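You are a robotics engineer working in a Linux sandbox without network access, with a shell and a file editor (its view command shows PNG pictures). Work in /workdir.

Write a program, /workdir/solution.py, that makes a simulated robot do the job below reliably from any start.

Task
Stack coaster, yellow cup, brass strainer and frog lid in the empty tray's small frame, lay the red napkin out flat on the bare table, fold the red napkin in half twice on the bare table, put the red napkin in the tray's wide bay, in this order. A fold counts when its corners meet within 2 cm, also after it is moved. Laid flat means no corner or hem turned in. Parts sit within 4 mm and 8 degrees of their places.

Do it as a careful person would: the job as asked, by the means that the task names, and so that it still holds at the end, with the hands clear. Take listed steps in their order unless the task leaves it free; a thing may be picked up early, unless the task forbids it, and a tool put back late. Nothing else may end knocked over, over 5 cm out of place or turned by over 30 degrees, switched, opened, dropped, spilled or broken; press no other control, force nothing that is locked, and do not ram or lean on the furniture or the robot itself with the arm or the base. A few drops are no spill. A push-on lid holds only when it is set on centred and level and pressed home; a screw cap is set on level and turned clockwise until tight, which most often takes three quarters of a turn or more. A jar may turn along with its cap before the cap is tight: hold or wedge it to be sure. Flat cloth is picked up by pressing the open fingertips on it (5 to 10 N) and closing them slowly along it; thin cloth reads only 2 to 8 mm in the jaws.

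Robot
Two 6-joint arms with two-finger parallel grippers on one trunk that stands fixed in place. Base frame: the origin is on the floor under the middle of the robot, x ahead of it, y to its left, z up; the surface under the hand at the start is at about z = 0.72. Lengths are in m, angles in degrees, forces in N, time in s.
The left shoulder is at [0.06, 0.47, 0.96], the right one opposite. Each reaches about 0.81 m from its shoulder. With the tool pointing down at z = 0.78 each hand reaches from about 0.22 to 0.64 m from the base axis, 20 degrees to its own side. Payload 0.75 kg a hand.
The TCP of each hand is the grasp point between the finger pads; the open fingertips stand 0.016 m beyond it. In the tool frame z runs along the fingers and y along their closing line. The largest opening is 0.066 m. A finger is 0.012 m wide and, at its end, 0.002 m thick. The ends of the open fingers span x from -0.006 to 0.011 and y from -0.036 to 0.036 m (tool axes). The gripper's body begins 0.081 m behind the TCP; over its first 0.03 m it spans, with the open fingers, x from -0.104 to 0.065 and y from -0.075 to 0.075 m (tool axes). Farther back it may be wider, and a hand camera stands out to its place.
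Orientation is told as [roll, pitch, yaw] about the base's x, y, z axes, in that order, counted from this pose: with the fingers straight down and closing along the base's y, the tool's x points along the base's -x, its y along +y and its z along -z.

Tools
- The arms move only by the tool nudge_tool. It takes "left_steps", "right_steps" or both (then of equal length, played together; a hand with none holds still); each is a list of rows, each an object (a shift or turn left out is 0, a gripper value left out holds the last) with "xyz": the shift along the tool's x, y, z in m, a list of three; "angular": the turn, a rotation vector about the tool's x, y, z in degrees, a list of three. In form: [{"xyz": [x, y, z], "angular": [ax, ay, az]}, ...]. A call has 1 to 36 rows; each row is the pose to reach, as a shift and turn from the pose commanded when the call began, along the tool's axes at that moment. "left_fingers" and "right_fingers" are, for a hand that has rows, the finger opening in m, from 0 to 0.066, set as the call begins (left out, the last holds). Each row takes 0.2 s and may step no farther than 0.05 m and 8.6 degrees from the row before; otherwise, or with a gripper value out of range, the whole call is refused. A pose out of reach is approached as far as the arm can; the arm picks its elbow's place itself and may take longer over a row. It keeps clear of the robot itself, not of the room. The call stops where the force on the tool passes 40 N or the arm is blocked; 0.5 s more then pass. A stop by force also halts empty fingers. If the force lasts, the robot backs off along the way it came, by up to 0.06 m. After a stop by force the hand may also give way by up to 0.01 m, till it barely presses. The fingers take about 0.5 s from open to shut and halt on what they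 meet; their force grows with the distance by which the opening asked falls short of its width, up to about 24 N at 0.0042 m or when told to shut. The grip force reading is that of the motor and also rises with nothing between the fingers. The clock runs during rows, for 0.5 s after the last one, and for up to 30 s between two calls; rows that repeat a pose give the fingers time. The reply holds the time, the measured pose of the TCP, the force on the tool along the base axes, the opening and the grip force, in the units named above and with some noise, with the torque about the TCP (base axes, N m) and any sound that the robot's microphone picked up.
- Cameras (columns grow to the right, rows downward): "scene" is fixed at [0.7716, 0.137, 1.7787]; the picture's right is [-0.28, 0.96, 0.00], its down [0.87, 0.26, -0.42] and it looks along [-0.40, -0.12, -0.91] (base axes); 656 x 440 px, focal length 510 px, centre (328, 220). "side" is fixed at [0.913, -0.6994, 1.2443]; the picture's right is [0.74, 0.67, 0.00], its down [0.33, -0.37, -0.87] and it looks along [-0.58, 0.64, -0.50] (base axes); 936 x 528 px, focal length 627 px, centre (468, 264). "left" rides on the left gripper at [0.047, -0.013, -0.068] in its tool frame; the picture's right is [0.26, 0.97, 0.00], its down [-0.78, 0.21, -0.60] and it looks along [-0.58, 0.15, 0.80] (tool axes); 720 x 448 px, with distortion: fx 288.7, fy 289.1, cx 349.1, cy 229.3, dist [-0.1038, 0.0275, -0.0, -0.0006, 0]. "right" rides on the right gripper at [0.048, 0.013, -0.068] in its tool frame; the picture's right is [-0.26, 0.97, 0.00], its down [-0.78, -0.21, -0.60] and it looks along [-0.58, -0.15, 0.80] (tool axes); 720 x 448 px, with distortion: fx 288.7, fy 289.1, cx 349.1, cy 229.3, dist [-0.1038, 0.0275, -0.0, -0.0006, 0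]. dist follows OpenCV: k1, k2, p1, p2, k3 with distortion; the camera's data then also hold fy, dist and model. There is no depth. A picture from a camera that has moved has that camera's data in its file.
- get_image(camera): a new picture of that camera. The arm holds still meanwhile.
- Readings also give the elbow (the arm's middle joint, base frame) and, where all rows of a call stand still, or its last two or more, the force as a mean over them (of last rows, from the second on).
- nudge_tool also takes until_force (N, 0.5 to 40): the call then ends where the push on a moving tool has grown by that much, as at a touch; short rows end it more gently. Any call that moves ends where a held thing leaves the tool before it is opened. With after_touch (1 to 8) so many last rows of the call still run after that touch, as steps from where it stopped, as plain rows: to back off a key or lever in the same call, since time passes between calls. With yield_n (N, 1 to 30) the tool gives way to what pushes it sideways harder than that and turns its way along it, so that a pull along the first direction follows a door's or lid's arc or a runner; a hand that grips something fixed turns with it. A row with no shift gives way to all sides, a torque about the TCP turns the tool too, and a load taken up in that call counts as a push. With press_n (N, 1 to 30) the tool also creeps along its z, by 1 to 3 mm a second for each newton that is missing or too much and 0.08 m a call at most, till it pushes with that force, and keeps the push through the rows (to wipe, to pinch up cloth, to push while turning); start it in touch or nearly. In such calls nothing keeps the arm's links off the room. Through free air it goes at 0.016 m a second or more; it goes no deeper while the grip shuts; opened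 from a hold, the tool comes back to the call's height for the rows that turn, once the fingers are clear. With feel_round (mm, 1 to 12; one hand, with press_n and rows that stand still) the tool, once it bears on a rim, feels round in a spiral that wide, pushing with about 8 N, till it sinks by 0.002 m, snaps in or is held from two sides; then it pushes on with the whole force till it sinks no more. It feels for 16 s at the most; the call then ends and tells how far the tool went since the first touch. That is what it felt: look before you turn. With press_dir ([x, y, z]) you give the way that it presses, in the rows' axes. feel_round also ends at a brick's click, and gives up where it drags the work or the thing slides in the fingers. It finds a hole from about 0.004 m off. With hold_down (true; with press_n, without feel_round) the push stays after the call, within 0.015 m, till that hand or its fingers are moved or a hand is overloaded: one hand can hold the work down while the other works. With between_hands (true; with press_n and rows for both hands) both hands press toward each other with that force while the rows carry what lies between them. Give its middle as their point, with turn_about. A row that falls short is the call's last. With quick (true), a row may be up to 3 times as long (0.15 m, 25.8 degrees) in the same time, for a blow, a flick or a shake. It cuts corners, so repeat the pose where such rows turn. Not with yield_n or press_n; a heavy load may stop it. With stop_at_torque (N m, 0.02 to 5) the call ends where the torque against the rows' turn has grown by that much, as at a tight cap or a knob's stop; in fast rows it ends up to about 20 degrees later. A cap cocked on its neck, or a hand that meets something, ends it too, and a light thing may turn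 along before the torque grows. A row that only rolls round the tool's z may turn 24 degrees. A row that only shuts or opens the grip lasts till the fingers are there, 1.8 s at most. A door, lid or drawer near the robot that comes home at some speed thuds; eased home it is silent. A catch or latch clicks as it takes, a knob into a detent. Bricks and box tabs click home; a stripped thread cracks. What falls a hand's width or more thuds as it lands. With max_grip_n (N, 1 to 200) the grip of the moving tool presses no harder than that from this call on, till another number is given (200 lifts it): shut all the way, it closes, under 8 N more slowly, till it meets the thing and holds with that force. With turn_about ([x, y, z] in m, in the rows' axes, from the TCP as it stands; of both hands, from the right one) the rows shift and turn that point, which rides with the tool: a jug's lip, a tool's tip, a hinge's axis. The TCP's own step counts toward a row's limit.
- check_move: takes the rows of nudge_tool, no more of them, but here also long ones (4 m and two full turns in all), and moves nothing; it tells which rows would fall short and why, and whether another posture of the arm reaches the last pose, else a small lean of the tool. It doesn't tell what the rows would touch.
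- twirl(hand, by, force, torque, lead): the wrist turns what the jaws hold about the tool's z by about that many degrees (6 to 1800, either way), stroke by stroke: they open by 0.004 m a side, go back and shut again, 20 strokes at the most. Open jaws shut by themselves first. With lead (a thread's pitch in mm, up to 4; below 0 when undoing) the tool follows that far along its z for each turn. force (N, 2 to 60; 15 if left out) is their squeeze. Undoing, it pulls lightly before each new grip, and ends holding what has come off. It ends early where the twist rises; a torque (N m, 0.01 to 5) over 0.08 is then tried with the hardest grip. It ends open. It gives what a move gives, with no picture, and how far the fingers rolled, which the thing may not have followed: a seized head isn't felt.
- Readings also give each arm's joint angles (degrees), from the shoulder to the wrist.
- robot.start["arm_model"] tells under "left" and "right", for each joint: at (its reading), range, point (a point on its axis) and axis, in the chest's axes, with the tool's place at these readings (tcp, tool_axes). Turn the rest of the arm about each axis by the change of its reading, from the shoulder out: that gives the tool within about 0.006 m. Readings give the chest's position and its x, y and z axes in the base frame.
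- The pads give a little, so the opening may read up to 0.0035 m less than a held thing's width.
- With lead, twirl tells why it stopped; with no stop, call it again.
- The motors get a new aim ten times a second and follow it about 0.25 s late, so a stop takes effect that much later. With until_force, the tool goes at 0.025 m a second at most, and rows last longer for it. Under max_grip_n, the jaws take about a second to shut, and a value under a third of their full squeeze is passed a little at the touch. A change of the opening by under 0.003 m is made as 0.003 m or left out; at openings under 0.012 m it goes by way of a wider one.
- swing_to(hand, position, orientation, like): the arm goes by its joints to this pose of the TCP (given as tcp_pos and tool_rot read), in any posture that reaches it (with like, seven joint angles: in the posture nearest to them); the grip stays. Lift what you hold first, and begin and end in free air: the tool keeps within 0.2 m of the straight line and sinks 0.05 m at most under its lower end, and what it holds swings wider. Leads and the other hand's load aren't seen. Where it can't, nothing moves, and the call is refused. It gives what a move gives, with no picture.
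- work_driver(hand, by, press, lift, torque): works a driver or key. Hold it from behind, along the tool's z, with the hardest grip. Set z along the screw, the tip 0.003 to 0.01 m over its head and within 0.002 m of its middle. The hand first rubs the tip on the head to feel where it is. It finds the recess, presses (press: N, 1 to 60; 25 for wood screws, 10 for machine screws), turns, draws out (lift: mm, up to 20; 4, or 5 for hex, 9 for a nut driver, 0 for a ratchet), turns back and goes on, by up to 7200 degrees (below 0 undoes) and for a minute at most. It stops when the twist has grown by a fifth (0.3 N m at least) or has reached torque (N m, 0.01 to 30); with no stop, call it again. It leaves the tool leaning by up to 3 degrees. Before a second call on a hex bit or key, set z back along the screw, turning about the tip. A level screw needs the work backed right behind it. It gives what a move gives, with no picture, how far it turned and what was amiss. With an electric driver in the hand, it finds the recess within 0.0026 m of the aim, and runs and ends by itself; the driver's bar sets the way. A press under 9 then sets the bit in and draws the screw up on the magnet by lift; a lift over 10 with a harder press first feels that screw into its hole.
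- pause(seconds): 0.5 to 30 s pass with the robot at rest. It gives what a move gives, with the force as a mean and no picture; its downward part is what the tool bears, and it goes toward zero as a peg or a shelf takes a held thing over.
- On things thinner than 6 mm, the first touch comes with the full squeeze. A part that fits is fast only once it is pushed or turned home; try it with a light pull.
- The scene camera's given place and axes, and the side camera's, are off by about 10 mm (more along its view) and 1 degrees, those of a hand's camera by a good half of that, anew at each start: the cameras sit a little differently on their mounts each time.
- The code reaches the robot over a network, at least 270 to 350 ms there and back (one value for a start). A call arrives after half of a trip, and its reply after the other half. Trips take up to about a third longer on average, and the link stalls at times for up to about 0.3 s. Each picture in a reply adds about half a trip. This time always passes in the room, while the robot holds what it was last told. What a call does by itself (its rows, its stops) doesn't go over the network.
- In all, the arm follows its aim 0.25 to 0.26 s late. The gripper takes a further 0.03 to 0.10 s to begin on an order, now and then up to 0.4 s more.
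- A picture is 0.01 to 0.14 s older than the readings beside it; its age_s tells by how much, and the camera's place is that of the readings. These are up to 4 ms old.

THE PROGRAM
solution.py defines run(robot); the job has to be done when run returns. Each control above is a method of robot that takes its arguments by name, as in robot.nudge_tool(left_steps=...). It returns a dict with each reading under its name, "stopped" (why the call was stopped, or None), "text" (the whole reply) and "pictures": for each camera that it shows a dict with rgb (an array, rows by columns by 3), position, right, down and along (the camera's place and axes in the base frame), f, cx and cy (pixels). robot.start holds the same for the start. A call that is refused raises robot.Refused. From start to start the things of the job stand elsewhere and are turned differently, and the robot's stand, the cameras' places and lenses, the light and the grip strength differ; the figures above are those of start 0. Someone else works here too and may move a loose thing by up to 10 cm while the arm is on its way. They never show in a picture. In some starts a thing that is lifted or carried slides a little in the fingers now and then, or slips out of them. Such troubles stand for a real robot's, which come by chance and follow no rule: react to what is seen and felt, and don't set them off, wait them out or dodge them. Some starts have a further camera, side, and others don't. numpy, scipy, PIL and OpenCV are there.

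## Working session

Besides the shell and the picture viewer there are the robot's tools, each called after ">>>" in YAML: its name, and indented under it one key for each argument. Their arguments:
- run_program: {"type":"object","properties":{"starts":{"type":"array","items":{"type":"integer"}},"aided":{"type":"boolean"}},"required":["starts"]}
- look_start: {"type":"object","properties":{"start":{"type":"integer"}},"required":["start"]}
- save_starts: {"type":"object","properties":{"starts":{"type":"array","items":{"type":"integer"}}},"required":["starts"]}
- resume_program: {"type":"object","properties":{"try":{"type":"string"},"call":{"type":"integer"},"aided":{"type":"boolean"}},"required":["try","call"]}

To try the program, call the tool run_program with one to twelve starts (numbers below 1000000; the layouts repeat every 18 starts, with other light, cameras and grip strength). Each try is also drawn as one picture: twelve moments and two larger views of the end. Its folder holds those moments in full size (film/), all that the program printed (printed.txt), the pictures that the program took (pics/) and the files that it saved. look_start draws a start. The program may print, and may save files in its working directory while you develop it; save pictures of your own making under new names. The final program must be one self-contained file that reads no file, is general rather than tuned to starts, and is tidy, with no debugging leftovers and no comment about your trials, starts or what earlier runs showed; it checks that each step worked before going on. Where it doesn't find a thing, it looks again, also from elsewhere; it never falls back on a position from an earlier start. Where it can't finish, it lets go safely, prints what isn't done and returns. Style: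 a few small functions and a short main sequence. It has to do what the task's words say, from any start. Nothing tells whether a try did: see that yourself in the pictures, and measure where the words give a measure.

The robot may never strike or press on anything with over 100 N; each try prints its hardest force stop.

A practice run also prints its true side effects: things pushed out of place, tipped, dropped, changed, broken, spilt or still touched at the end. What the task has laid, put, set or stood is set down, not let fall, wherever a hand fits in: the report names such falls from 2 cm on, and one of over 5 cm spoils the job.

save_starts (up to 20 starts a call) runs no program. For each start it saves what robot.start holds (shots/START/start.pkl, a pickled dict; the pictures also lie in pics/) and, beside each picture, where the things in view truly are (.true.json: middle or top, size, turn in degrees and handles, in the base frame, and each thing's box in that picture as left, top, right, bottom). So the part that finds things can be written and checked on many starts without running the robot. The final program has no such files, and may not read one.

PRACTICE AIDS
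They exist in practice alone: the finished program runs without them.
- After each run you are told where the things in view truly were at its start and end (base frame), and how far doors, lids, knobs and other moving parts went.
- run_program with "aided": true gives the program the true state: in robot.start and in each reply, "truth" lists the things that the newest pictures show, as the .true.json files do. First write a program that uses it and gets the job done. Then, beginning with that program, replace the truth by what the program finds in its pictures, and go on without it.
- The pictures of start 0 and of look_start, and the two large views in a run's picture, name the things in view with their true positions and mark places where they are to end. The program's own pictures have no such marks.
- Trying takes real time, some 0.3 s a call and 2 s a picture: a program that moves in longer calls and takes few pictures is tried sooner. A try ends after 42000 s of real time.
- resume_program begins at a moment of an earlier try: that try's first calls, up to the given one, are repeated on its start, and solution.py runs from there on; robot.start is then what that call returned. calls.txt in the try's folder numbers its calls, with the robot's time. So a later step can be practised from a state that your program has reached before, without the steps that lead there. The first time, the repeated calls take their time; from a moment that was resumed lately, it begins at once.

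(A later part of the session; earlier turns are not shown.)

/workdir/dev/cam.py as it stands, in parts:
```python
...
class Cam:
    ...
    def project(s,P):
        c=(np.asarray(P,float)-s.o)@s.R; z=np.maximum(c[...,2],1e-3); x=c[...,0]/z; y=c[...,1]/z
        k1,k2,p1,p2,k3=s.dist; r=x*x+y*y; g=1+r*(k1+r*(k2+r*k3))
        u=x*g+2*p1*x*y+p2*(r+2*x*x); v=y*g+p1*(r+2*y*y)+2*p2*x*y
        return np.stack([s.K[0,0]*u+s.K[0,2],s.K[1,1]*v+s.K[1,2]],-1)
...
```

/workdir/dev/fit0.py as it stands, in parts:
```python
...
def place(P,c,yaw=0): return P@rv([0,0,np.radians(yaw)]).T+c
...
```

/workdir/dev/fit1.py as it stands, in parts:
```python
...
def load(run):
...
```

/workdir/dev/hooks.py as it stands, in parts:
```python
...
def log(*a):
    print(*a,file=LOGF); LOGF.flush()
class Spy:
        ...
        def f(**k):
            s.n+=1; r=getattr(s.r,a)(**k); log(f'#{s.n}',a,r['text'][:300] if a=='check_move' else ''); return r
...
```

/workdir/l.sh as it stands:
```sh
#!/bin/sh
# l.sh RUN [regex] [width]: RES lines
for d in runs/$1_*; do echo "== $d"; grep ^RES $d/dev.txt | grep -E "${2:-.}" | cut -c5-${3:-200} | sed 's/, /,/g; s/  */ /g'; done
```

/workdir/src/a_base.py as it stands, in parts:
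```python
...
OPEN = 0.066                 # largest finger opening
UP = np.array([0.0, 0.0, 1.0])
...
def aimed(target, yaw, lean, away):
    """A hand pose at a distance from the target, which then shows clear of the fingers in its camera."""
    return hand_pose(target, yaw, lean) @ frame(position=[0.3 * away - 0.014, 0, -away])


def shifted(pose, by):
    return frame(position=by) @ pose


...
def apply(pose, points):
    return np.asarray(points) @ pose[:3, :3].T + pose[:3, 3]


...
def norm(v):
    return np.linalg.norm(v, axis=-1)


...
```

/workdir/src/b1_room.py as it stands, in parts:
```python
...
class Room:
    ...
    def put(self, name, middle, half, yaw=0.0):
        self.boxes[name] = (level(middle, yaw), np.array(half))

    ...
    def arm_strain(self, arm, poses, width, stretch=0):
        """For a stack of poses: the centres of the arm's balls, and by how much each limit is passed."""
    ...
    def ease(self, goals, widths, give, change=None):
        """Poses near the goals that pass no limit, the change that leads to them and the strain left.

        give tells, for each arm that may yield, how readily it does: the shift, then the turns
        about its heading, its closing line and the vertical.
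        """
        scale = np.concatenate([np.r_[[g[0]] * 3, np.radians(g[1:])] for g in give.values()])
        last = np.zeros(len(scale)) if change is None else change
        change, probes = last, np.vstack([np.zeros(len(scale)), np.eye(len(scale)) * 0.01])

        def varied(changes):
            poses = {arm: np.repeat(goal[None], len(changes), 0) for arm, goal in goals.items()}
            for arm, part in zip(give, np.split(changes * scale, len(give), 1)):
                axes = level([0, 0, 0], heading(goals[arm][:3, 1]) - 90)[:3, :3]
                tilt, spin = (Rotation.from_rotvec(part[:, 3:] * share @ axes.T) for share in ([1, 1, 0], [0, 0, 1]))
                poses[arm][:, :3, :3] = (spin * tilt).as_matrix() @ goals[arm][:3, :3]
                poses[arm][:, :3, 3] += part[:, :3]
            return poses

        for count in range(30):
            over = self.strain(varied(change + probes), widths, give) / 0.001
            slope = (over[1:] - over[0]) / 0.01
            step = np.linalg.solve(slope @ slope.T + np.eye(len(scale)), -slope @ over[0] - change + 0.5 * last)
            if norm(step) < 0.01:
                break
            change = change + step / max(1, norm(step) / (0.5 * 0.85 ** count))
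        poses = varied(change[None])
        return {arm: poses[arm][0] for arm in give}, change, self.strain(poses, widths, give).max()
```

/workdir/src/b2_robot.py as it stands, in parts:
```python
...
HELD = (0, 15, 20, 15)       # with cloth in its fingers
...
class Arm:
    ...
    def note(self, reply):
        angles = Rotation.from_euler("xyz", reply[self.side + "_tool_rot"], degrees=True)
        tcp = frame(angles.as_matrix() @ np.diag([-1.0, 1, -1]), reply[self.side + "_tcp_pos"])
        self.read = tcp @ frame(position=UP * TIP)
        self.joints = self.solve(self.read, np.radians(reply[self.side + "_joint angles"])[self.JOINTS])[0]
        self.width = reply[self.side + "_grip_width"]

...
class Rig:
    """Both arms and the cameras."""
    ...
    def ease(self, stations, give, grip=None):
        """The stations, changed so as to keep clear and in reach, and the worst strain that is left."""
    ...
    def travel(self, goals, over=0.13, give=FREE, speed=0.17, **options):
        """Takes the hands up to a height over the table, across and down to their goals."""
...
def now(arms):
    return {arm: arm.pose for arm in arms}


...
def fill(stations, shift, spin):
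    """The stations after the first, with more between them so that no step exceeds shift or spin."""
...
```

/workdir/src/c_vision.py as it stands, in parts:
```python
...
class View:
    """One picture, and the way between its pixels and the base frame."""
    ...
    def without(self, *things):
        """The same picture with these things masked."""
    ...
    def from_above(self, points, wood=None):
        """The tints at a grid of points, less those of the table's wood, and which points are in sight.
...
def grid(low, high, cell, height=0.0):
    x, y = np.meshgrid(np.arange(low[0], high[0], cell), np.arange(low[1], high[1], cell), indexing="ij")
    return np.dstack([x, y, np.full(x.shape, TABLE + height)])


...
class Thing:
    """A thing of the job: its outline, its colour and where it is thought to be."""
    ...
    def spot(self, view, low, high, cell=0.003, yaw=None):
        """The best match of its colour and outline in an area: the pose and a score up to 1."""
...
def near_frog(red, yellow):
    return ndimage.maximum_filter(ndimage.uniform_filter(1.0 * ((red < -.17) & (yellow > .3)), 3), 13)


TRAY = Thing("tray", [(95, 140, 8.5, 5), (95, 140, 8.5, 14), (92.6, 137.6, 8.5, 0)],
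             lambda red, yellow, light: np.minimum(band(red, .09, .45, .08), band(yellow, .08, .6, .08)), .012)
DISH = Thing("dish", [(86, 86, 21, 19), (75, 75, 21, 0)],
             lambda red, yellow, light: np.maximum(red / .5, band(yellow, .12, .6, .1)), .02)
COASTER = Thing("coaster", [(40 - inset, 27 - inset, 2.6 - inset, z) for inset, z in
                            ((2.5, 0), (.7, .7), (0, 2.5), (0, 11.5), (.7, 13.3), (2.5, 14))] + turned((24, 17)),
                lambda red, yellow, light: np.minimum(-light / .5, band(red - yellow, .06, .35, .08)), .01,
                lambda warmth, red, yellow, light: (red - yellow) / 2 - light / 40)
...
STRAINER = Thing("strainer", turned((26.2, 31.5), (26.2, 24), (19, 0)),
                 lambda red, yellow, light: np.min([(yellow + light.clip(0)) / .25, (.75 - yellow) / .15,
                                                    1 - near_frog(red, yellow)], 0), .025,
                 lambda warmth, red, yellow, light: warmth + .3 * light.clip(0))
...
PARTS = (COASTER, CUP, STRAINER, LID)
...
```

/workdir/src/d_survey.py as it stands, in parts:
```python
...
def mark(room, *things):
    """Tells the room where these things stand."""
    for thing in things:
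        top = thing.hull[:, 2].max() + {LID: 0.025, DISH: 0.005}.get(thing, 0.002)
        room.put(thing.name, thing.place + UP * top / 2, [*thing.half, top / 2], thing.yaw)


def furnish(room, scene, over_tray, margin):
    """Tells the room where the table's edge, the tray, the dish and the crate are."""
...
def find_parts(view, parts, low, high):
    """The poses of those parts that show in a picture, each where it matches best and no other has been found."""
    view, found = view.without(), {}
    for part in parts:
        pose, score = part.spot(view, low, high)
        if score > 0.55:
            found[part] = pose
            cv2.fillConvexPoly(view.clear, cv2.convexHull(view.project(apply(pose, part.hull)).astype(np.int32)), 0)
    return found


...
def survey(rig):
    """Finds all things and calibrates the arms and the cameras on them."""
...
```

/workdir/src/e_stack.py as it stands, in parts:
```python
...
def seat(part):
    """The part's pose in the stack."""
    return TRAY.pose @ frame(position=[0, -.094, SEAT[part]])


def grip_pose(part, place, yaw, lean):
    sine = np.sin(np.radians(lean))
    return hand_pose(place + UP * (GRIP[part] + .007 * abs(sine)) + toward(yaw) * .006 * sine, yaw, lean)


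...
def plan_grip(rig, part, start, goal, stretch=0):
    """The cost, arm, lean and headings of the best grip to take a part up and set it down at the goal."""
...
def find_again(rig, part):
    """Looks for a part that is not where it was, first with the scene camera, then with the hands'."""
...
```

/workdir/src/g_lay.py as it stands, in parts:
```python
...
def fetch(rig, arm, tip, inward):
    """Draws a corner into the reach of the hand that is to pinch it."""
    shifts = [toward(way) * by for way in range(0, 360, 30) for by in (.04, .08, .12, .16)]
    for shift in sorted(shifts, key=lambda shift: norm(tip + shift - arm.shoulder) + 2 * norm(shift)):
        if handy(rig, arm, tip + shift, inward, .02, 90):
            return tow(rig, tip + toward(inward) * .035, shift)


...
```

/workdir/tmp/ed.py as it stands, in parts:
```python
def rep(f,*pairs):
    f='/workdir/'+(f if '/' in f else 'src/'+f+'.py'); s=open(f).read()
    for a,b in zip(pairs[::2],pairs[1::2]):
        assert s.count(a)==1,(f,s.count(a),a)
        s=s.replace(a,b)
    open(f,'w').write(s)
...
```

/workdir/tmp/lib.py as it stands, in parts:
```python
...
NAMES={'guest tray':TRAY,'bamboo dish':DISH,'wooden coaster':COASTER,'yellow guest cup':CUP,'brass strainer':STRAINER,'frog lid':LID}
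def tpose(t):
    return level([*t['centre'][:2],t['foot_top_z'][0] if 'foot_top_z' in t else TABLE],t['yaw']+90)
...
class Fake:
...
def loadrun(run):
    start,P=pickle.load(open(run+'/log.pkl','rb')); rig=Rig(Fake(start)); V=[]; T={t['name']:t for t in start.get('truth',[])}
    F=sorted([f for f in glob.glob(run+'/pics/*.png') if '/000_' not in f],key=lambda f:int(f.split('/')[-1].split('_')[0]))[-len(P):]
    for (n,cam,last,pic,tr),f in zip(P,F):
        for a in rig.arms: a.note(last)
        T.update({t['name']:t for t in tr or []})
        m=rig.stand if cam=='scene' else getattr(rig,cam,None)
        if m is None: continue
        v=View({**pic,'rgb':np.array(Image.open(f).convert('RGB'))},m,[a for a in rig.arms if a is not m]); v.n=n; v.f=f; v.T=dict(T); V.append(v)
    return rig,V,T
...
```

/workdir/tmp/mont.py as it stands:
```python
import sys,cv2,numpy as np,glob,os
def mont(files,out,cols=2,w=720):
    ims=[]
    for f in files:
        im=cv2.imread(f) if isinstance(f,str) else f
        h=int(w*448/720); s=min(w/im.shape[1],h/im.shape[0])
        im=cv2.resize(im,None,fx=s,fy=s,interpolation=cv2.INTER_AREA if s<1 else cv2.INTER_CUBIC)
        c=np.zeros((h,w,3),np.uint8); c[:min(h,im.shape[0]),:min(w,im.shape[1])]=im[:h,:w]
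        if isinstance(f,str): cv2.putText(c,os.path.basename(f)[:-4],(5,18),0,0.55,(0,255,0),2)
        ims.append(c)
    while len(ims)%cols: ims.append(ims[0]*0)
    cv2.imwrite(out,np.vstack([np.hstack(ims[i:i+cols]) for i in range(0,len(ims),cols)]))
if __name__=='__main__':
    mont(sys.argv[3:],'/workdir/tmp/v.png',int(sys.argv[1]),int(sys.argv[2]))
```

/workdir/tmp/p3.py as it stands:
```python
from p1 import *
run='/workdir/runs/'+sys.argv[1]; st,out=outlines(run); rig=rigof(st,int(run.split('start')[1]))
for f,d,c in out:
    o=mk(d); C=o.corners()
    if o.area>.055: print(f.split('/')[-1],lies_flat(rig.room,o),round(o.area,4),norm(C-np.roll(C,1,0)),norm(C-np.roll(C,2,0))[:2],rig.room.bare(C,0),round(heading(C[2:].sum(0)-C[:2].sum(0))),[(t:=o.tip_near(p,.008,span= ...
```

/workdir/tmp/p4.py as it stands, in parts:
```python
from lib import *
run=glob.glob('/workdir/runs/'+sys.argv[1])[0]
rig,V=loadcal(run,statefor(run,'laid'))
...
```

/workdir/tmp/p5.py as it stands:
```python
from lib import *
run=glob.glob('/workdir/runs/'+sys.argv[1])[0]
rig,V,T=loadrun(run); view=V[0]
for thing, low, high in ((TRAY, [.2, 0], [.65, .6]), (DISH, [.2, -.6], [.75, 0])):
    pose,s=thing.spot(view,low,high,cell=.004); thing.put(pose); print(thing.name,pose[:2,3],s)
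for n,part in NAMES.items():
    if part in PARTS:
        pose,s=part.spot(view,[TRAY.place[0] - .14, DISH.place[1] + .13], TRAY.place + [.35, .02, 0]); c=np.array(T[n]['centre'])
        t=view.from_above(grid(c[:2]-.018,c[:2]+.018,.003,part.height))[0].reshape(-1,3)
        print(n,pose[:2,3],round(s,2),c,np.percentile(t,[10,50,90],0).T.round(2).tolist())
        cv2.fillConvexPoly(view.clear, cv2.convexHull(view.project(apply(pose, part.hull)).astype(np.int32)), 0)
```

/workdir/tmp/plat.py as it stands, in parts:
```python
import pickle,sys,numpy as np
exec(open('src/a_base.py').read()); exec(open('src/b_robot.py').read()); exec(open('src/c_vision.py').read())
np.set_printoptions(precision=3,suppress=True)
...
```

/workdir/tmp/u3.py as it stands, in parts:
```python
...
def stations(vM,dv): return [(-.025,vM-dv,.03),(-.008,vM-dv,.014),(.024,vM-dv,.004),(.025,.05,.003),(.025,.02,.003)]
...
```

```bash
cd /workdir; cat tmp/m.py; python3 tmp/m.py 215_start141 3 002_scene 007_left 012_right 016_left 020_right 005_left; cd tmp; python3 p5.py 215_start141
```

```text
import sys,json,glob
from PIL import Image,ImageDraw
import numpy as np
# m.py RUNDIR cols name[@x,y,z[,halfpx]] ... : montage
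d=glob.glob('runs/'+sys.argv[1]+'*')[0]+'/'; cols=int(sys.argv[2]); T=sys.argv[3:]; w=1400//cols; h=w*448//720; W=Image.new('RGB',(w*cols,h*((len(T)+cols-1)//cols))); at=None
for i,t in enumerate(T):
    n,*a=t.split('@'); f=(glob.glob(d+'pics/'+n+'_*.png') or glob.glob(d+n+'.png'))[0]; m=Image.open(f).convert('RGB')
    if a: at=eval(a[0])
    if at and ('side' in f or 'scene' in f):
        c=json.load(open(f[:-4]+'.json')); p=np.array(at[:3])-c['position']; u=c['cx']+c['f']*(p@c['right'])/(p@c['along']); v=c['cy']+c['f']*(p@c['down'])/(p@c['along']); r=(at[3] if len(at)>3 else .17)*c['f']/(p@c['along'])
        m=m.crop((int(u-r),int(v-r*.62),int(u+r),int(v+r*.62)))
    m=Image.fromarray(((np.asarray(m.resize((w,h),Image.LANCZOS))/255.)**.75*255).astype('uint8')); ImageDraw.Draw(m).text((3,3),n,fill=(0,255,0)); W.paste(m,(i%cols*w,i//cols*h))
W.save('tmp/v.png')
tray [0.43  0.386] 0.8265213
dish [ 0.487 -0.209] 0.84081805
wooden coaster [0.641 0.359] 0.92 [0.642 0.342 0.728] [[0.11, 0.12, 0.13], [-0.04, -0.03, -0.02], [-0.7, -0.65, -0.56]]
yellow guest cup [0.612 0.096] 0.65 [0.613 0.081 0.745] [[0.01, 0.12, 0.24], [0.04, 0.49, 1.7], [-0.66, -0.37, -0.19]]
brass strainer [0.506 0.266] 0.44 [0.472 0.174 0.736] [[-0.06, -0.06, 0.04], [-0.13, -0.09, 0.03], [-0.24, 0.07, 0.09]]
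frog lid [0.511 0.064] 0.62 [0.515 0.046 0.737] [[-0.14, -0.04, 0.03], [0.01, 0.46, 0.78], [-0.27, -0.15, -0.04]]Traceback (most recent call last):
  File "/workdir/tmp/m.py", line 7, in <module>
    n,*a=t.split('@'); f=(glob.glob(d+'pics/'+n+'_*.png') or glob.glob(d+n+'.png'))[0]; m=Image.open(f).convert('RGB')
                         ~~~~~~~~~~~~~~~~~~~~~~~~~~~~~~~~~~~~~~~~~~~~~~~~~~~~~~~~~~^^^
IndexError: list index out of range
```

View /workdir/tmp/v.png

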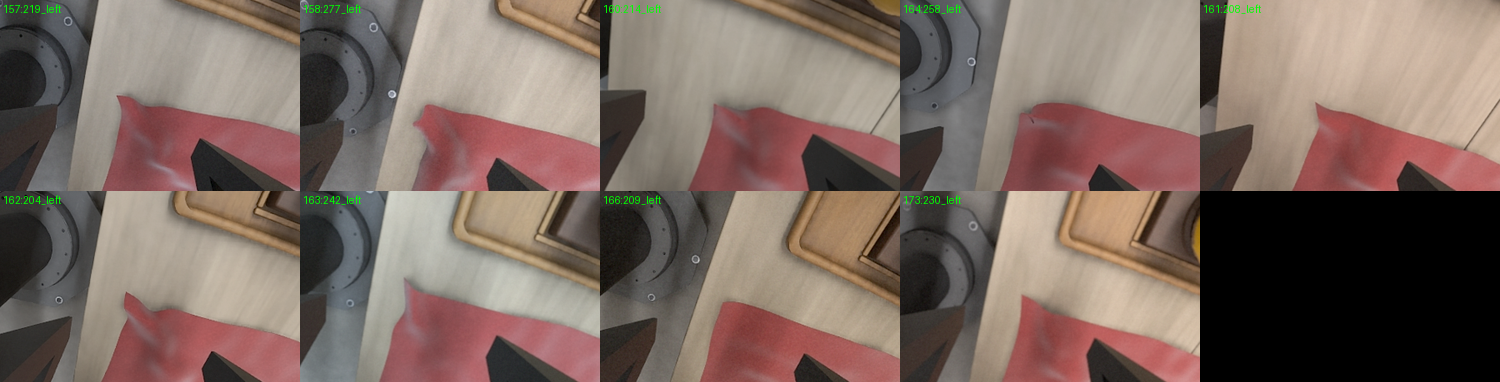

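```bash
cd /workdir; python3 tmp/m.py 215_start141 3 002 007 012 016 020 005
```

```text
(no output)
```

View /workdir/tmp/v.png

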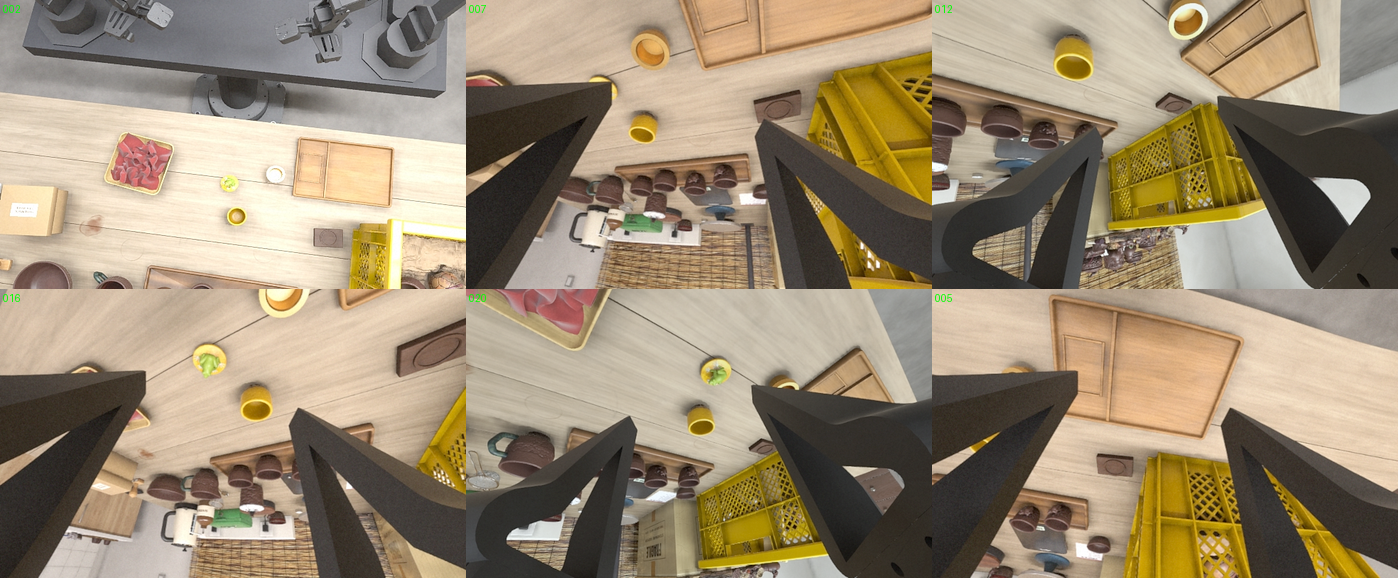

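```bash
cd /workdir/tmp; cat > p6.py <<'E'
from lib import *
run=glob.glob('/workdir/runs/'+sys.argv[1])[0]
rig,V,T=loadrun(run); view=V[0]
for thing, low, high in ((TRAY, [.2, 0], [.65, .6]), (DISH, [.2, -.6], [.75, 0])):
    pose,s=thing.spot(view,low,high,cell=.004); thing.put(pose)
for view in V[:int(sys.argv[2])]:
  print(view.f[-14:])
  for n,part in NAMES.items():
    if part in PARTS:
        pose,s=part.spot(view,[TRAY.place[0] - .14, DISH.place[1] + .13], TRAY.place + [.35, .02, 0]); c=np.array(T[n]['centre'])
        t=view.from_above(grid(c[:2]-.018,c[:2]+.018,.003,part.height))[0].reshape(-1,3)
        print(' ',n,pose[:2,3],round(s,2),c,np.percentile(t,[10,50,90],0).T.round(2).tolist())
        if s>.55: cv2.fillConvexPoly(view.clear, cv2.convexHull(view.project(apply(pose, part.hull)).astype(np.int32)), 0)
E
python3 p6.py 215_start141 7
```

```text
/002_scene.png
  wooden coaster [0.641 0.359] 0.92 [0.642 0.342 0.728] [[0.11, 0.12, 0.13], [-0.04, -0.03, -0.02], [-0.7, -0.65, -0.56]]
  yellow guest cup [0.612 0.096] 0.65 [0.613 0.081 0.745] [[0.01, 0.12, 0.24], [0.04, 0.49, 1.7], [-0.66, -0.37, -0.19]]
  brass strainer [0.506 0.266] 0.44 [0.472 0.174 0.736] [[-0.06, -0.06, 0.04], [-0.13, -0.09, 0.03], [-0.24, 0.07, 0.09]]
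  frog lid [0.511 0.064] 0.62 [0.515 0.046 0.737] [[-0.14, -0.04, 0.03], [0.01, 0.46, 0.78], [-0.27, -0.15, -0.04]]
s/005_left.png
  wooden coaster [0.644 0.356] 0.91 [0.642 0.342 0.728] [[0.15, 0.17, 0.2], [0.03, 0.05, 0.08], [-1.02, -0.81, -0.74]]
  yellow guest cup [0.438 0.174] 0.02 [0.613 0.081 0.745] [[-0.0, 0.04, 0.19], [0.01, 0.08, 1.12], [-1.71, -1.62, -0.55]]
  brass strainer [0.365 0.254] 0.31 [0.472 0.174 0.736] [[-0.04, -0.01, 0.14], [-0.09, -0.03, 0.39], [-1.55, -1.21, -0.23]]
  frog lid [0.331 0.406] -0.0 [0.515 0.046 0.737] [[-0.07, -0.04, -0.0], [-0.12, -0.09, -0.02], [-1.35, -1.3, -0.77]]
s/007_left.png
  wooden coaster [0.626 0.353] 0.9 [0.642 0.342 0.728] [[0.1, 0.16, 0.19], [0.01, 0.04, 0.07], [-1.08, -0.86, -0.77]]
  yellow guest cup [0.63  0.075] 0.66 [0.613 0.081 0.745] [[0.05, 0.2, 0.27], [0.77, 1.76, 2.2], [-0.91, -0.67, -0.11]]
  brass strainer [0.467 0.173] 0.55 [0.472 0.174 0.736] [[0.14, 0.26, 0.43], [0.42, 0.61, 1.11], [-0.58, -0.43, -0.14]]
  frog lid [ 0.385 -0.047] -0.0 [0.515 0.046 0.737] [[0.01, 0.05, 0.09], [0.02, 0.06, 0.48], [-1.48, -1.41, -0.11]]
/012_right.png
  wooden coaster [0.647 0.332] 0.96 [0.642 0.342 0.728] [[0.16, 0.18, 0.2], [0.03, 0.05, 0.08], [-1.15, -0.87, -0.8]]
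  yellow guest cup [0.618 0.081] 0.75 [0.613 0.081 0.745] [[0.06, 0.27, 0.3], [0.78, 2.06, 2.21], [-1.07, -0.92, -0.15]]
  brass strainer [0.506 0.236] 0.39 [0.472 0.174 0.736] [[-0.1, 0.17, 0.48], [-0.11, 0.49, 1.26], [-0.92, -0.34, 0.27]]
  frog lid [0.325 0.406] -0.0 [0.515 0.046 0.737] [[-0.06, -0.06, -0.06], [-0.14, -0.14, -0.14], [-5.23, -5.23, -5.23]]
s/016_left.png
  wooden coaster [0.62 0.35] 0.68 [0.642 0.342 0.728] [[0.0, 0.15, 0.18], [-0.0, 0.03, 0.06], [-0.85, -0.69, -0.11]]
  yellow guest cup [0.618 0.087] 0.75 [0.613 0.081 0.745] [[0.09, 0.26, 0.3], [0.86, 2.07, 2.32], [-0.99, -0.79, -0.19]]
  brass strainer [0.767 0.266] 0.46 [0.472 0.174 0.736] [[-0.14, -0.0, 0.34], [-0.0, 0.22, 0.84], [-0.48, -0.02, 0.24]]
  frog lid [0.508 0.049] 0.9 [0.515 0.046 0.737] [[-0.26, -0.2, 0.03], [0.28, 0.65, 0.87], [-0.3, -0.06, 0.07]]
/020_right.png
  wooden coaster [0.677 0.305] 0.27 [0.642 0.342 0.728] [[0.03, 0.17, 0.19], [-0.01, 0.04, 0.07], [-1.49, -0.96, -0.83]]
  yellow guest cup [0.627 0.081] 0.75 [0.613 0.081 0.745] [[0.04, 0.26, 0.31], [0.58, 1.87, 2.03], [-1.18, -1.04, -0.06]]
  brass strainer [0.383 0.221] 0.45 [0.472 0.174 0.736] [[-0.01, 0.01, 0.22], [-0.02, 0.02, 0.46], [-1.28, -1.21, 0.07]]
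  frog lid [0.52 0.04] 0.88 [0.515 0.046 0.737] [[-0.26, -0.04, 0.09], [0.17, 0.65, 0.91], [-0.71, -0.2, 0.06]]
```

```bash
cd /workdir/tmp; cat ed.py; cat > e1.py <<'E'
from ed import *
rep('c_vision','''                 lambda red, yellow, light: np.min([(yellow + light.clip(0)) / .25, (.75 - yellow) / .15,
                                                    1 - near_frog(red, yellow)], 0), .025,''','''                 like_brass, .025,''',
'''TRAY = Thing("tray"''','''def like_brass(red, yellow, light):
    glare = (-yellow - .03) / .05 * (light > 0)
    return np.min([np.maximum((yellow + light.clip(0)) / .25, glare), (.75 - yellow) / .15, 1 - near_frog(red, yellow)], 0)


TRAY = Thing("tray"''')
E
python3 e1.py; cat > p7.py <<'E'
from lib import *
out=[]
for run in sorted(glob.glob('/workdir/runs/2[01]*_start*')+glob.glob('/workdir/runs/19*_start*')):
    if not glob.glob(run+'/pics/002_scene.png') or not glob.glob(run+'/log.pkl'): continue
    start,Pk=pickle.load(open(run+'/log.pkl','rb'))
    if start['t']>1 or not Pk or Pk[0][1]!='scene': continue
    rig=Rig(Fake(start)); n,cam,last,pic,tr=Pk[0]
    if not tr: continue
    T={t['name']:t for t in tr}
    for a in rig.arms: a.note(last)
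    view=View({**pic,'rgb':np.array(Image.open(run+'/pics/002_scene.png').convert('RGB'))},rig.stand,rig.arms)
    for thing, low, high in ((TRAY, [.2, 0], [.65, .6]), (DISH, [.2, -.6], [.75, 0])):
        pose,s=thing.spot(view,low,high,cell=.004); thing.put(pose)
    row=[]
    for n,part in NAMES.items():
        if part in PARTS and n in T:
            lo,hi=[TRAY.place[0] - .14, DISH.place[1] + .13], TRAY.place + [.35, .02, 0]
            pose,s=part.spot(view,lo,hi); c=np.array(T[n]['centre']); part.put(pose); view=view.without(part)
            row+=[s,norm((pose[:3,3]-c)[:2]),part.spot(view,lo,hi)[1]]
    if len(row)==12:
        out.append(row)
        if min(row[::3])<.6 or max(row[1::3])>.05: print(run[-12:],np.round(row,2))
out=np.array(out); print(len(out)); print(np.percentile(out,[0,5,50,95,100],0).round(2))
E
python3 p7.py
```

```text
def rep(f,*pairs):
    f='/workdir/'+(f if '/' in f else 'src/'+f+'.py'); s=open(f).read()
    for a,b in zip(pairs[::2],pairs[1::2]):
        assert s.count(a)==1,(f,s.count(a),a)
        s=s.replace(a,b)
    open(f,'w').write(s)
def fn(f,name,new):
    """replaces a top-level function"""
    import re
    f='/workdir/'+(f if '/' in f else 'src/'+f+'.py'); s=open(f).read(); m=re.search(rf'^def {name}\(.*?(?=\n\n\n|\n*\Z)',s,re.S|re.M); assert m,name
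    open(f,'w').write(s[:m.start()]+new.strip('\n')+s[m.end():] if new else s[:m.start()]+s[m.end():].lstrip('\n'))
59
[[ 0.89  0.    0.03  0.63  0.    0.    0.6   0.    0.4   0.62  0.   -0.  ]
 [ 0.91  0.    0.06  0.64  0.    0.    0.76  0.    0.41  0.86  0.   -0.  ]
 [ 0.94  0.02  0.12  0.7   0.02  0.08  0.89  0.02  0.44  0.91  0.02 -0.  ]
 [ 0.97  0.03  0.2   0.78  0.03  0.21  0.96  0.03  0.46  0.94  0.03 -0.  ]
 [ 0.98  0.04  0.23  0.85  0.04  0.22  0.99  0.04  0.47  0.95  0.04 -0.  ]]
```

```bash
cd /workdir; ./l.sh 215_start156 '^RES' 230 | head -60; cd tmp; python3 p3.py 215_start156 | tail -20
```

```text
== runs/215_start156_*grep: runs/215_start156_*/dev.txt: No such file or directory
```

```bash
cd /workdir; sed -i 's/if score > 0.55:/if score > 0.52:/' src/d_survey.py; cat l.sh; grep '^RES' runs/215_start156/dev.txt | cut -c1-230; cat tmp/p3.py
```

```text
#!/bin/sh
# l.sh RUN [regex] [width]: RES lines
for d in runs/$1_*; do echo "== $d"; grep ^RES $d/dev.txt | grep -E "${2:-.}" | cut -c5-${3:-200} | sed 's/, /,/g; s/  */ /g'; done
RES P {'lay': 7, 'pics': 0, 'tilt': 6, 'order': 'el'}
RES final [([-1, -1, 0], 0), ([0, -1, 0], 0), ([0, -1, 0], 0), ([-1, 0, 1], 0)]
RES state stacked 127
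RES  overview 0.0207 [155, 159] 19 0.83 [130, 146, 150, 132] (0.32, 0.766)
RES  overview 0.02 [154, 158] 18 0.83 [130, 143, 142, 135] (0.32, 0.766)
RES heap [[153, 43, 1], [-13, -24, 1], [252, -28, 1], [224, 142, 1]] (0.48, 0.775)
RES  overview 0.0347 [193, 257] 9 0.7 [153, 156, 257, 168] (0.48, 0.775)
RES  hem [(1, 2), (2, 5)] [[153, 43], [-13, -24], [252, -28], [224, 142]]
RES  overview 0.0347 [193, 257] 9 0.7 [153, 156, 257, 168] (0.48, 0.775)
RES  hem [(1, 2), (2, 5)] [[153, 43], [-13, -24], [252, -28], [224, 142]]
RES  overview 0.0347 [193, 257] 9 0.7 [153, 156, 257, 168] (0.48, 0.775)
RES  hem [(1, 2), (2, 5)] [[153, 43], [-13, -24], [252, -28], [224, 142]]
RES  overview 0.0347 [193, 257] 9 0.7 [152, 156, 257, 170] (0.48, 0.775)
RES  hem [(1, 2), (2, 5)] [[153, 43], [-13, -24], [252, -28], [224, 142]]
RES  tow [599, 78] [-80, -139] [[542, 132], [337, 56], [558, -92], [641, 54]]
RES  overview 0.0456 [239, 261] -44 0.73 [205, 185, 242, 185] (0.63, 0.754)
RES  hem [(1, 5), (2, 8)] [[158, 40], [-47, -36], [174, -184], [257, -38]]
RES  tow [368, 55] [69, 40] [[562, 134], [402, 114], [530, -96], [643, 56]]
RES  overview 0.0376 [236, 238] 43 0.67 [125, 242, 187, 194] (0.53, 0.754)
RES  hem [(1, 2), (2, 8)] [[178, 42], [18, 22], [146, -188], [259, -36]]
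RES  close [('l', 1, [-3, 1, 2], -18), ('r', 2, [-6, 0, 2], 109)]
RES  sweep True [('l', 0.0018, 'hd-18 t10>-18', [1, 2, -2], [[15, -1, -4]]), ('r', 0.0018, 'hd-256 t30>104', [3, 2, -3], [[20, -6, -10]])]
RES  spread [265. 261. 263. 266.] [385. 361.] [1, 11, 12, 3] (0.87, 0.74) 0.121 [0.0017, 0.0018]
RES  curled False
RES lay_out Trouble the napkin does not lie flat
RES Trouble the napkin does not lie flat
from p1 import *
run='/workdir/runs/'+sys.argv[1]; st,out=outlines(run); rig=rigof(st,int(run.split('start')[1]))
for f,d,c in out:
    o=mk(d); C=o.corners()
    if o.area>.055: print(f.split('/')[-1],lies_flat(rig.room,o),round(o.area,4),norm(C-np.roll(C,1,0)),norm(C-np.roll(C,2,0))[:2],rig.room.bare(C,0),round(heading(C[2:].sum(0)-C[:2].sum(0))),[(t:=o.tip_near(p,.008,span=16,widest=150)) and int(t.angle) for p in C],round(C[:,0].min()-rig.room.edge,3))
```

```bash
cd /workdir/tmp; cat > p8.py <<'E'
from lib import *
run=glob.glob('/workdir/runs/215_start159')[0]
rig,V,T=loadrun(run)
for n,th in NAMES.items(): th.put(tpose(T[n])); print(n,th.place,th.yaw)
furnish(rig.room,V[0],V[1],.003); mark(rig.room,*PARTS); del rig.room.boxes['coaster']; print(rig.room.boxes['crate'])
cost,arm,lean,yaw,put=plan_grip(rig,COASTER,COASTER.pose,seat(COASTER)); print(cost,arm.side,lean,yaw,put,arm.tip)
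def steer(*stations,give=HELD,**o):
    way=fill([now(stations[0]),*stations],.04,12); change=None
    for g in way:
        poses,change,strain=rig.room.ease(now(rig.arms)|g,{a:OPEN for a in rig.arms},{a:give for a in g},change)
        p=poses[arm]; ov=rig.room.arm_strain(arm,p[None],OPEN)[1][0]
        print(g[arm][:3,3],p[:3,3],change,round(strain*1000,1),ov.argmax())
rig.steer=steer
pose = shifted(grip_pose(COASTER, COASTER.place, yaw, lean), UP * .1)
rig.travel({arm:aimed(pose[:3, 3] - UP * .1, yaw, lean, .1)},over=.13)
E
python3 p8.py
```

```text
guest tray [0.435 0.37  0.72 ] 0.0
bamboo dish [ 0.486 -0.223  0.72 ] -9.0
wooden coaster [0.602 0.284 0.72 ] 91.0
yellow guest cup [0.613 0.081 0.72 ] 83.0
brass strainer [0.472 0.174 0.72 ] -122.99999999999999
frog lid [0.515 0.046 0.72 ] -137.00000000000003
(array([[1.   , 0.   , 0.   , 0.776],
       [0.   , 1.   , 0.   , 0.616],
       [0.   , 0.   , 1.   , 0.875],
       [0.   , 0.   , 0.   , 1.   ]]), array([0.203, 0.203, 0.158]))
29.973052525426912 left 15 -89.00000000000003 -1.0658141036401503e-14 [0.159 0.22  0.973]
[0.159 0.22  0.973] [0.159 0.22  0.973] [0. 0. 0. 0. 0. 0.] 0.0 2
[0.196 0.229 0.963] [0.196 0.229 0.963] [0. 0. 0. 0. 0. 0.] 0.0 2
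[0.233 0.237 0.952] [0.233 0.237 0.952] [0. 0. 0. 0. 0. 0.] 0.0 4
[0.27  0.246 0.942] [0.27  0.246 0.942] [0. 0. 0. 0. 0. 0.] 0.0 4
[0.307 0.255 0.932] [0.307 0.255 0.932] [0. 0. 0. 0. 0. 0.] 0.0 4
[0.344 0.263 0.922] [0.344 0.263 0.922] [0. 0. 0. 0. 0. 0.] 0.0 4
[0.38  0.272 0.911] [0.38  0.272 0.911] [0. 0. 0. 0. 0. 0.] 0.0 4
[0.417 0.281 0.901] [0.417 0.281 0.901] [0. 0. 0. 0. 0. 0.] 0.0 4
[0.454 0.289 0.891] [0.454 0.289 0.891] [0. 0. 0. 0. 0. 0.] 0.0 134
[0.491 0.298 0.881] [0.491 0.298 0.881] [0. 0. 0. 0. 0. 0.] 0.0 134
[0.528 0.306 0.87 ] [0.528 0.306 0.87 ] [0. 0. 0. 0. 0. 0.] 0.0 138
[0.564 0.315 0.86 ] [0.564 0.315 0.86 ] [0. 0. 0. 0. 0. 0.] 0.0 138
[0.601 0.324 0.85 ] [0.601 0.322 0.85 ] [ 0.    -0.21  -0.001  0.004  0.334 -0.065] 0.2 138
[0.601 0.324 0.818] [0.601 0.322 0.818] [ 0.    -0.21  -0.001  0.004  0.334 -0.065] 0.2 138
```

```bash
cd /workdir/tmp; cat > p9.py <<'E'
from lib import *
run=glob.glob('/workdir/runs/215_start159')[0]
rig,V,T=loadrun(run)
class R2:
    def __init__(s): s.i=0
it=iter(V)
rig.look=lambda arm=None: next(it)
_tr=rig.travel; rig.travel=lambda *a,**k:True
survey(rig); mark(rig.room,*PARTS); del rig.room.boxes['coaster']; print(rig.room.boxes['crate'], COASTER.place)
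next(it); find_again(rig,COASTER); print(COASTER.place,COASTER.yaw)
cost,arm,lean,yaw,put=plan_grip(rig,COASTER,COASTER.pose,seat(COASTER)); print(cost,arm.side,lean,yaw,put,arm.tip)
def steer(*stations,give=HELD,**o):
    way=fill([now(stations[0]),*stations],.04,12); change=None
    for g in way:
        poses,change,strain=rig.room.ease(now(rig.arms)|g,{a:OPEN for a in rig.arms},{a:give for a in g},change)
        p=poses[arm]; ov=rig.room.arm_strain(arm,p[None],OPEN)[1][0]
        print(g[arm][:3,3],p[:3,3],change,round(strain*1000,1),ov.argmax())
rig.steer=steer
pose = shifted(grip_pose(COASTER, COASTER.place, yaw, lean), UP * .1)
_tr({arm:aimed(pose[:3, 3] - UP * .1, yaw, lean, .1)},over=.13)
E
python3 p9.py
```

```text
(array([[1.   , 0.   , 0.   , 0.778],
       [0.   , 1.   , 0.   , 0.599],
       [0.   , 0.   , 1.   , 0.875],
       [0.   , 0.   , 0.   , 1.   ]]), array([0.203, 0.203, 0.158])) [0.642 0.343 0.72 ]
[0.601 0.284 0.72 ] 90.96736478439043
34.394541200600045 left 15 -89.03263521560956 -0.12113618203354548 [0.159 0.22  0.971]
[0.159 0.22  0.971] [0.159 0.22  0.971] [0. 0. 0. 0. 0. 0.] 0.0 2
[0.196 0.228 0.961] [0.196 0.228 0.961] [0. 0. 0. 0. 0. 0.] 0.0 2
[0.232 0.237 0.951] [0.232 0.237 0.951] [0. 0. 0. 0. 0. 0.] 0.0 4
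[0.269 0.246 0.941] [0.269 0.246 0.941] [0. 0. 0. 0. 0. 0.] 0.0 4
[0.306 0.254 0.931] [0.306 0.254 0.931] [0. 0. 0. 0. 0. 0.] 0.0 4
[0.343 0.263 0.92 ] [0.343 0.263 0.92 ] [0. 0. 0. 0. 0. 0.] 0.0 4
[0.38  0.272 0.91 ] [0.38  0.272 0.91 ] [0. 0. 0. 0. 0. 0.] 0.0 4
[0.416 0.281 0.9  ] [0.416 0.281 0.9  ] [0. 0. 0. 0. 0. 0.] 0.0 4
[0.453 0.289 0.89 ] [0.453 0.289 0.89 ] [0. 0. 0. 0. 0. 0.] 0.0 134
[0.49  0.298 0.88 ] [0.49  0.298 0.88 ] [0. 0. 0. 0. 0. 0.] 0.0 134
[0.527 0.307 0.87 ] [0.527 0.307 0.87 ] [0. 0. 0. 0. 0. 0.] 0.0 138
[0.564 0.315 0.86 ] [0.562 0.314 0.86 ] [-0.185 -0.155  0.     0.338  0.298  0.322] 0.1 138
[0.6   0.324 0.85 ] [0.59  0.309 0.85 ] [-1.091 -1.542  0.033  0.478  0.131  0.041] 8.1 138
[0.6   0.324 0.818] [0.595 0.313 0.818] [-0.546 -1.079  0.016  0.251  0.701 -0.041] 0.2 138
```

```bash
cd /workdir/tmp; cat > e1.py <<'E'
from ed import *
rep('b1_room','for count in range(30):','for count in range(50):','(0.5 * 0.85 ** count)','(0.7 * 0.9 ** count)')
rep('g_lay','for by in (.04, .08, .12, .16)]','for by in (.04, .08, .12, .16, .2)]')
E
python3 e1.py; python3 p9.py | tail -3
```

```text
[0.564 0.315 0.86 ] [0.562 0.314 0.86 ] [-0.186 -0.153  0.     0.337  0.296  0.325] 0.1 138
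[0.6   0.324 0.85 ] [0.6   0.319 0.85 ] [-0.093 -0.476  0.     0.206  0.957 -0.033] 0.2 138
[0.6   0.324 0.818] [0.6   0.319 0.818] [-0.046 -0.463  0.     0.11   0.961 -0.05 ] 0.2 138
```

```bash
cd /workdir; for s in 157 166; do grep -E '^RES +(sweep|spread|laid|pinch |d |F1)' runs/215_start$s/dev.txt | cut -c5-220 | sed 's/, /,/g'; echo; done
```

```text
 sweep True [('l',0.0017,'hd14 t10>14',[3,-4,-2],[[17,-8,-4]]),('r',0.0015,'hd-257 t40>103',[6,1,-2],[[12,-6,-19]])]
 spread [261. 253. 261. 273.] [374. 367.] [1,11,29,6] (0.86,0.749) 0.121 [0.0017,0.0015]
laid [1,2,3,0] [261,254,265,272] [363,380] [1,17,6,1] (0.89,0.737)
pinch [1.7,1.7] hand [1,1] moved [9,-13,13,-10] now [-119,119,-118,124]
 d 0 hang T-B [[18,21],[21,5]] y [16,37,-8,-3] x [-25,-7,-6,15] z [36,38,26,29] [235]
 d 0 mid  T-B [[43,25],[23,9]] y [15,40,-5,4] x [-3,40,50,73] z [1,1,1,3] [237]
 d 0 END  T-B [[20,18],[7,4]] y [19,37,-7,-3] x [90,110,113,120] z [7,1,1,8] [237]
 d l hang T-B [[23,21],[13,4]] y [16,37,-7,-3] x [-19,4,5,18] z [35,27,20,25] [236]
 d l mid  T-B [[40,22],[12,-4]] y [17,39,11,7] x [0,40,56,68] z [1,1,1,1] [238]
 d l END  T-B [[37,12],[9,-6]] y [23,35,4,-2] x [74,111,111,120] z [1,1,1,5] [238]
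 d e hang T-B [[29,21],[11,0]] y [16,37,-3,-3] x [-11,18,15,26] z [35,27,19,25] [238]
 d e mid  T-B [[28,29],[16,-6]] y [11,40,15,9] x [12,40,58,74] z [1,1,1,1] [239]
 d e END  T-B [[26,23],[13,-4]] y [8,31,-1,-5] x [92,118,106,119] z [1,1,1,5] [240]
 d 0 hang T-B [[22,24],[15,-2]] y [14,38,1,-1] x [-9,13,8,23] z [37,26,15,20] [239]
 d 0 mid  T-B [[34,28],[16,-7]] y [9,37,10,3] x [13,47,49,65] z [1,1,1,1] [241]
 d 0 END  T-B [[27,20],[10,-4]] y [13,33,0,-4] x [88,115,109,119] z [2,1,1,5] [240]
F1 True T-B left [28,16,0] right [11,-5,4]

 sweep True [('l',0.0015,'hd-11 t10>-11',[4,-7,-2],[[16,-14,-4]]),('r',0.0017,'hd-232 t15>128',[2,3,-1],[[11,1,-13]])]
 spread [267. 267. 253. 270.] [382. 366.] [4,20,23,2] (0.87,0.75) 0.121 [0.0014,0.0015]
laid [1,2,3,0] [276,264,257,269] [367,385] [5,10,2,4] (0.93,0.739)
pinch [0.0,2.7] hand [3,1] moved [-11,-22,13,-7] now [-152,113,-118,119]
pinch [1.7,2.9] hand [1,2] moved [14,-14,10,-3] now [-122,121,-119,122]
pinch [1.7,1.9] hand [1,1] moved [14,-11,11,-7] now [-121,121,-120,119]
 d 0 hang T-B [[27,17],[13,9]] y [-4,13,-7,2] x [-15,12,-8,5] z [41,31,32,33] [261]
 d 0 mid  T-B [[28,21],[13,6]] y [-5,16,-4,2] x [28,56,42,55] z [1,3,1,1] [262]
 d 0 END  T-B [[25,15],[10,7]] y [-1,14,-7,0] x [94,119,104,114] z [1,4,5,5] [262]
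 d l hang T-B [[26,18],[6,10]] y [-4,14,-8,2] x [-18,8,0,6] z [36,24,27,28] [261]
 d l mid  T-B [[36,14],[8,7]] y [2,16,-1,6] x [15,51,54,62] z [1,3,4,1] [262]
 d l END  T-B [[31,12],[6,4]] y [5,17,-2,2] x [89,120,106,112] z [1,4,5,6] [261]
 d e hang T-B [[17,18],[8,10]] y [-5,13,-9,1] x [-16,1,-5,3] z [34,24,30,30] [262]
 d e mid  T-B [[38,15],[12,8]] y [2,17,1,9] x [12,50,51,63] z [1,3,3,1] [262]
 d e END  T-B [[27,14],[6,5]] y [1,15,-5,0] x [93,120,106,112] z [1,4,5,6] [262]
 d 0 hang T-B [[17,18],[7,10]] y [-3,15,-8,2] x [-16,1,-3,4] z [33,23,25,25] [261]
 d 0 mid  T-B [[30,17],[9,7]] y [-3,14,-5,2] x [28,58,46,55] z [1,3,3,1] [263]
 d 0 END  T-B [[24,15],[7,8]] y [1,16,-8,0] x [95,119,107,114] z [1,4,6,7] [261]
F1 True T-B left [24,14,3] right [6,9,2]
```

```bash
cd /workdir; ./l.sh 215 '^RES +(grips|laid|d 0 hang|F1)' 150 | awk '!(/d 0 hang/ && seen++) {print} /==/{seen=0}'
```

```text
== runs/215_start141
== runs/215_start156
== runs/215_start157
laid [1,2,3,0] [261,254,265,272] [363,380] [1,17,6,1] (0.89,0.737)
 grips [15 15] [0,239]
 d 0 hang T-B [[18,21],[21,5]] y [16,37,-8,-3] x [-25,-7,-6,15] z [36,38,26,29] [235]
F1 True T-B left [28,16,0] right [11,-5,4]
== runs/215_start158
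laid [1,2,3,0] [258,249,263,268] [343,389] [3,2,16,3] (0.88,0.744)
 grips [15 15] [0,244]
 grips [15 15] [0,247]
 d 0 hang T-B [[17,29],[29,8]] y [-1,28,-10,-2] x [4,21,-1,28] z [38,25,30,40] [241]
F1 True T-B left [23,26,3] right [6,14,1]
== runs/215_start159
== runs/215_start160
laid [1,2,3,0] [266,247,264,271] [354,386] [8,6,3,5] (0.92,0.733)
 grips [15 15] [0,245]
 grips [15 15] [0,248]
 grips [15 15] [0,254]
 d 0 hang T-B [[28,12],[13,-6]] y [6,18,-4,-10] x [-2,26,2,15] z [49,20,24,27] [243]
F1 True T-B left [36,12,0] right [2,-8,2]
== runs/215_start161
laid [1,2,3,0] [271,260,260,270] [373,378] [2,6,6,7] (0.92,0.738)
 grips [15 15] [0,242]
 grips [15 15] [0,243]
 d 0 hang T-B [[18,6],[15,5]] y [21,27,-5,0] x [-5,13,-10,5] z [28,28,29,30] [242]
F1 True T-B left [8,6,7] right [9,12,5]
== runs/215_start162
laid [1,2,3,0] [268,265,267,274] [369,390] [1,9,4,4] (0.91,0.733)
 grips [15 15] [0,243]
 d 0 hang T-B [[17,13],[26,9]] y [20,33,-9,0] x [5,22,-9,17] z [29,31,29,29] [240]
F1 True T-B left [7,7,5] right [6,12,3]
== runs/215_start163
laid [1,2,3,0] [266,269,262,273] [371,386] [1,9,7,6] (0.93,0.735)
 grips [-15 20] [0,246]
 d 0 hang T-B [[7,2],[12,11]] y [-1,1,-19,-8] x [11,18,11,23] z [30,27,30,35] [260]
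F1 True T-B left [5,4,4] right [1,7,5]
== runs/215_start164
laid [1,2,3,0] [262,244,269,266] [348,387] [11,15,2,3] (0.92,0.735)
 grips [15 15] [0,242]
 grips [15 15] [0,245]
 grips [15 15] [0,246]
 d 0 hang T-B [[26,27],[3,11]] y [-13,14,-28,-17] x [-6,20,15,18] z [44,32,32,35] [244]
F1 True T-B left [23,20,16] right [0,9,3]
== runs/215_start166
laid [1,2,3,0] [276,264,257,269] [367,385] [5,10,2,4] (0.93,0.739)
 grips [-5 15] [0,245]
 grips [-10 15] [0,249]
 grips [-10 15] [0,253]
 d 0 hang T-B [[27,17],[13,9]] y [-4,13,-7,2] x [-15,12,-8,5] z [41,31,32,33] [261]
F1 True T-B left [24,14,3] right [6,9,2]
== runs/215_start173
laid [1,2,3,0] [270,267,256,275] [372,383] [2,10,2,3] (0.9,0.74)
 grips [10 15] [0,245]
 grips [10 15] [0,243]
 grips [10 15] [0,250]
 d 0 hang T-B [[24,9],[22,6]] y [22,31,-8,-2] x [0,24,1,23] z [28,28,24,26] [242]
F1 True T-B left [10,8,3] right [9,11,2]
```

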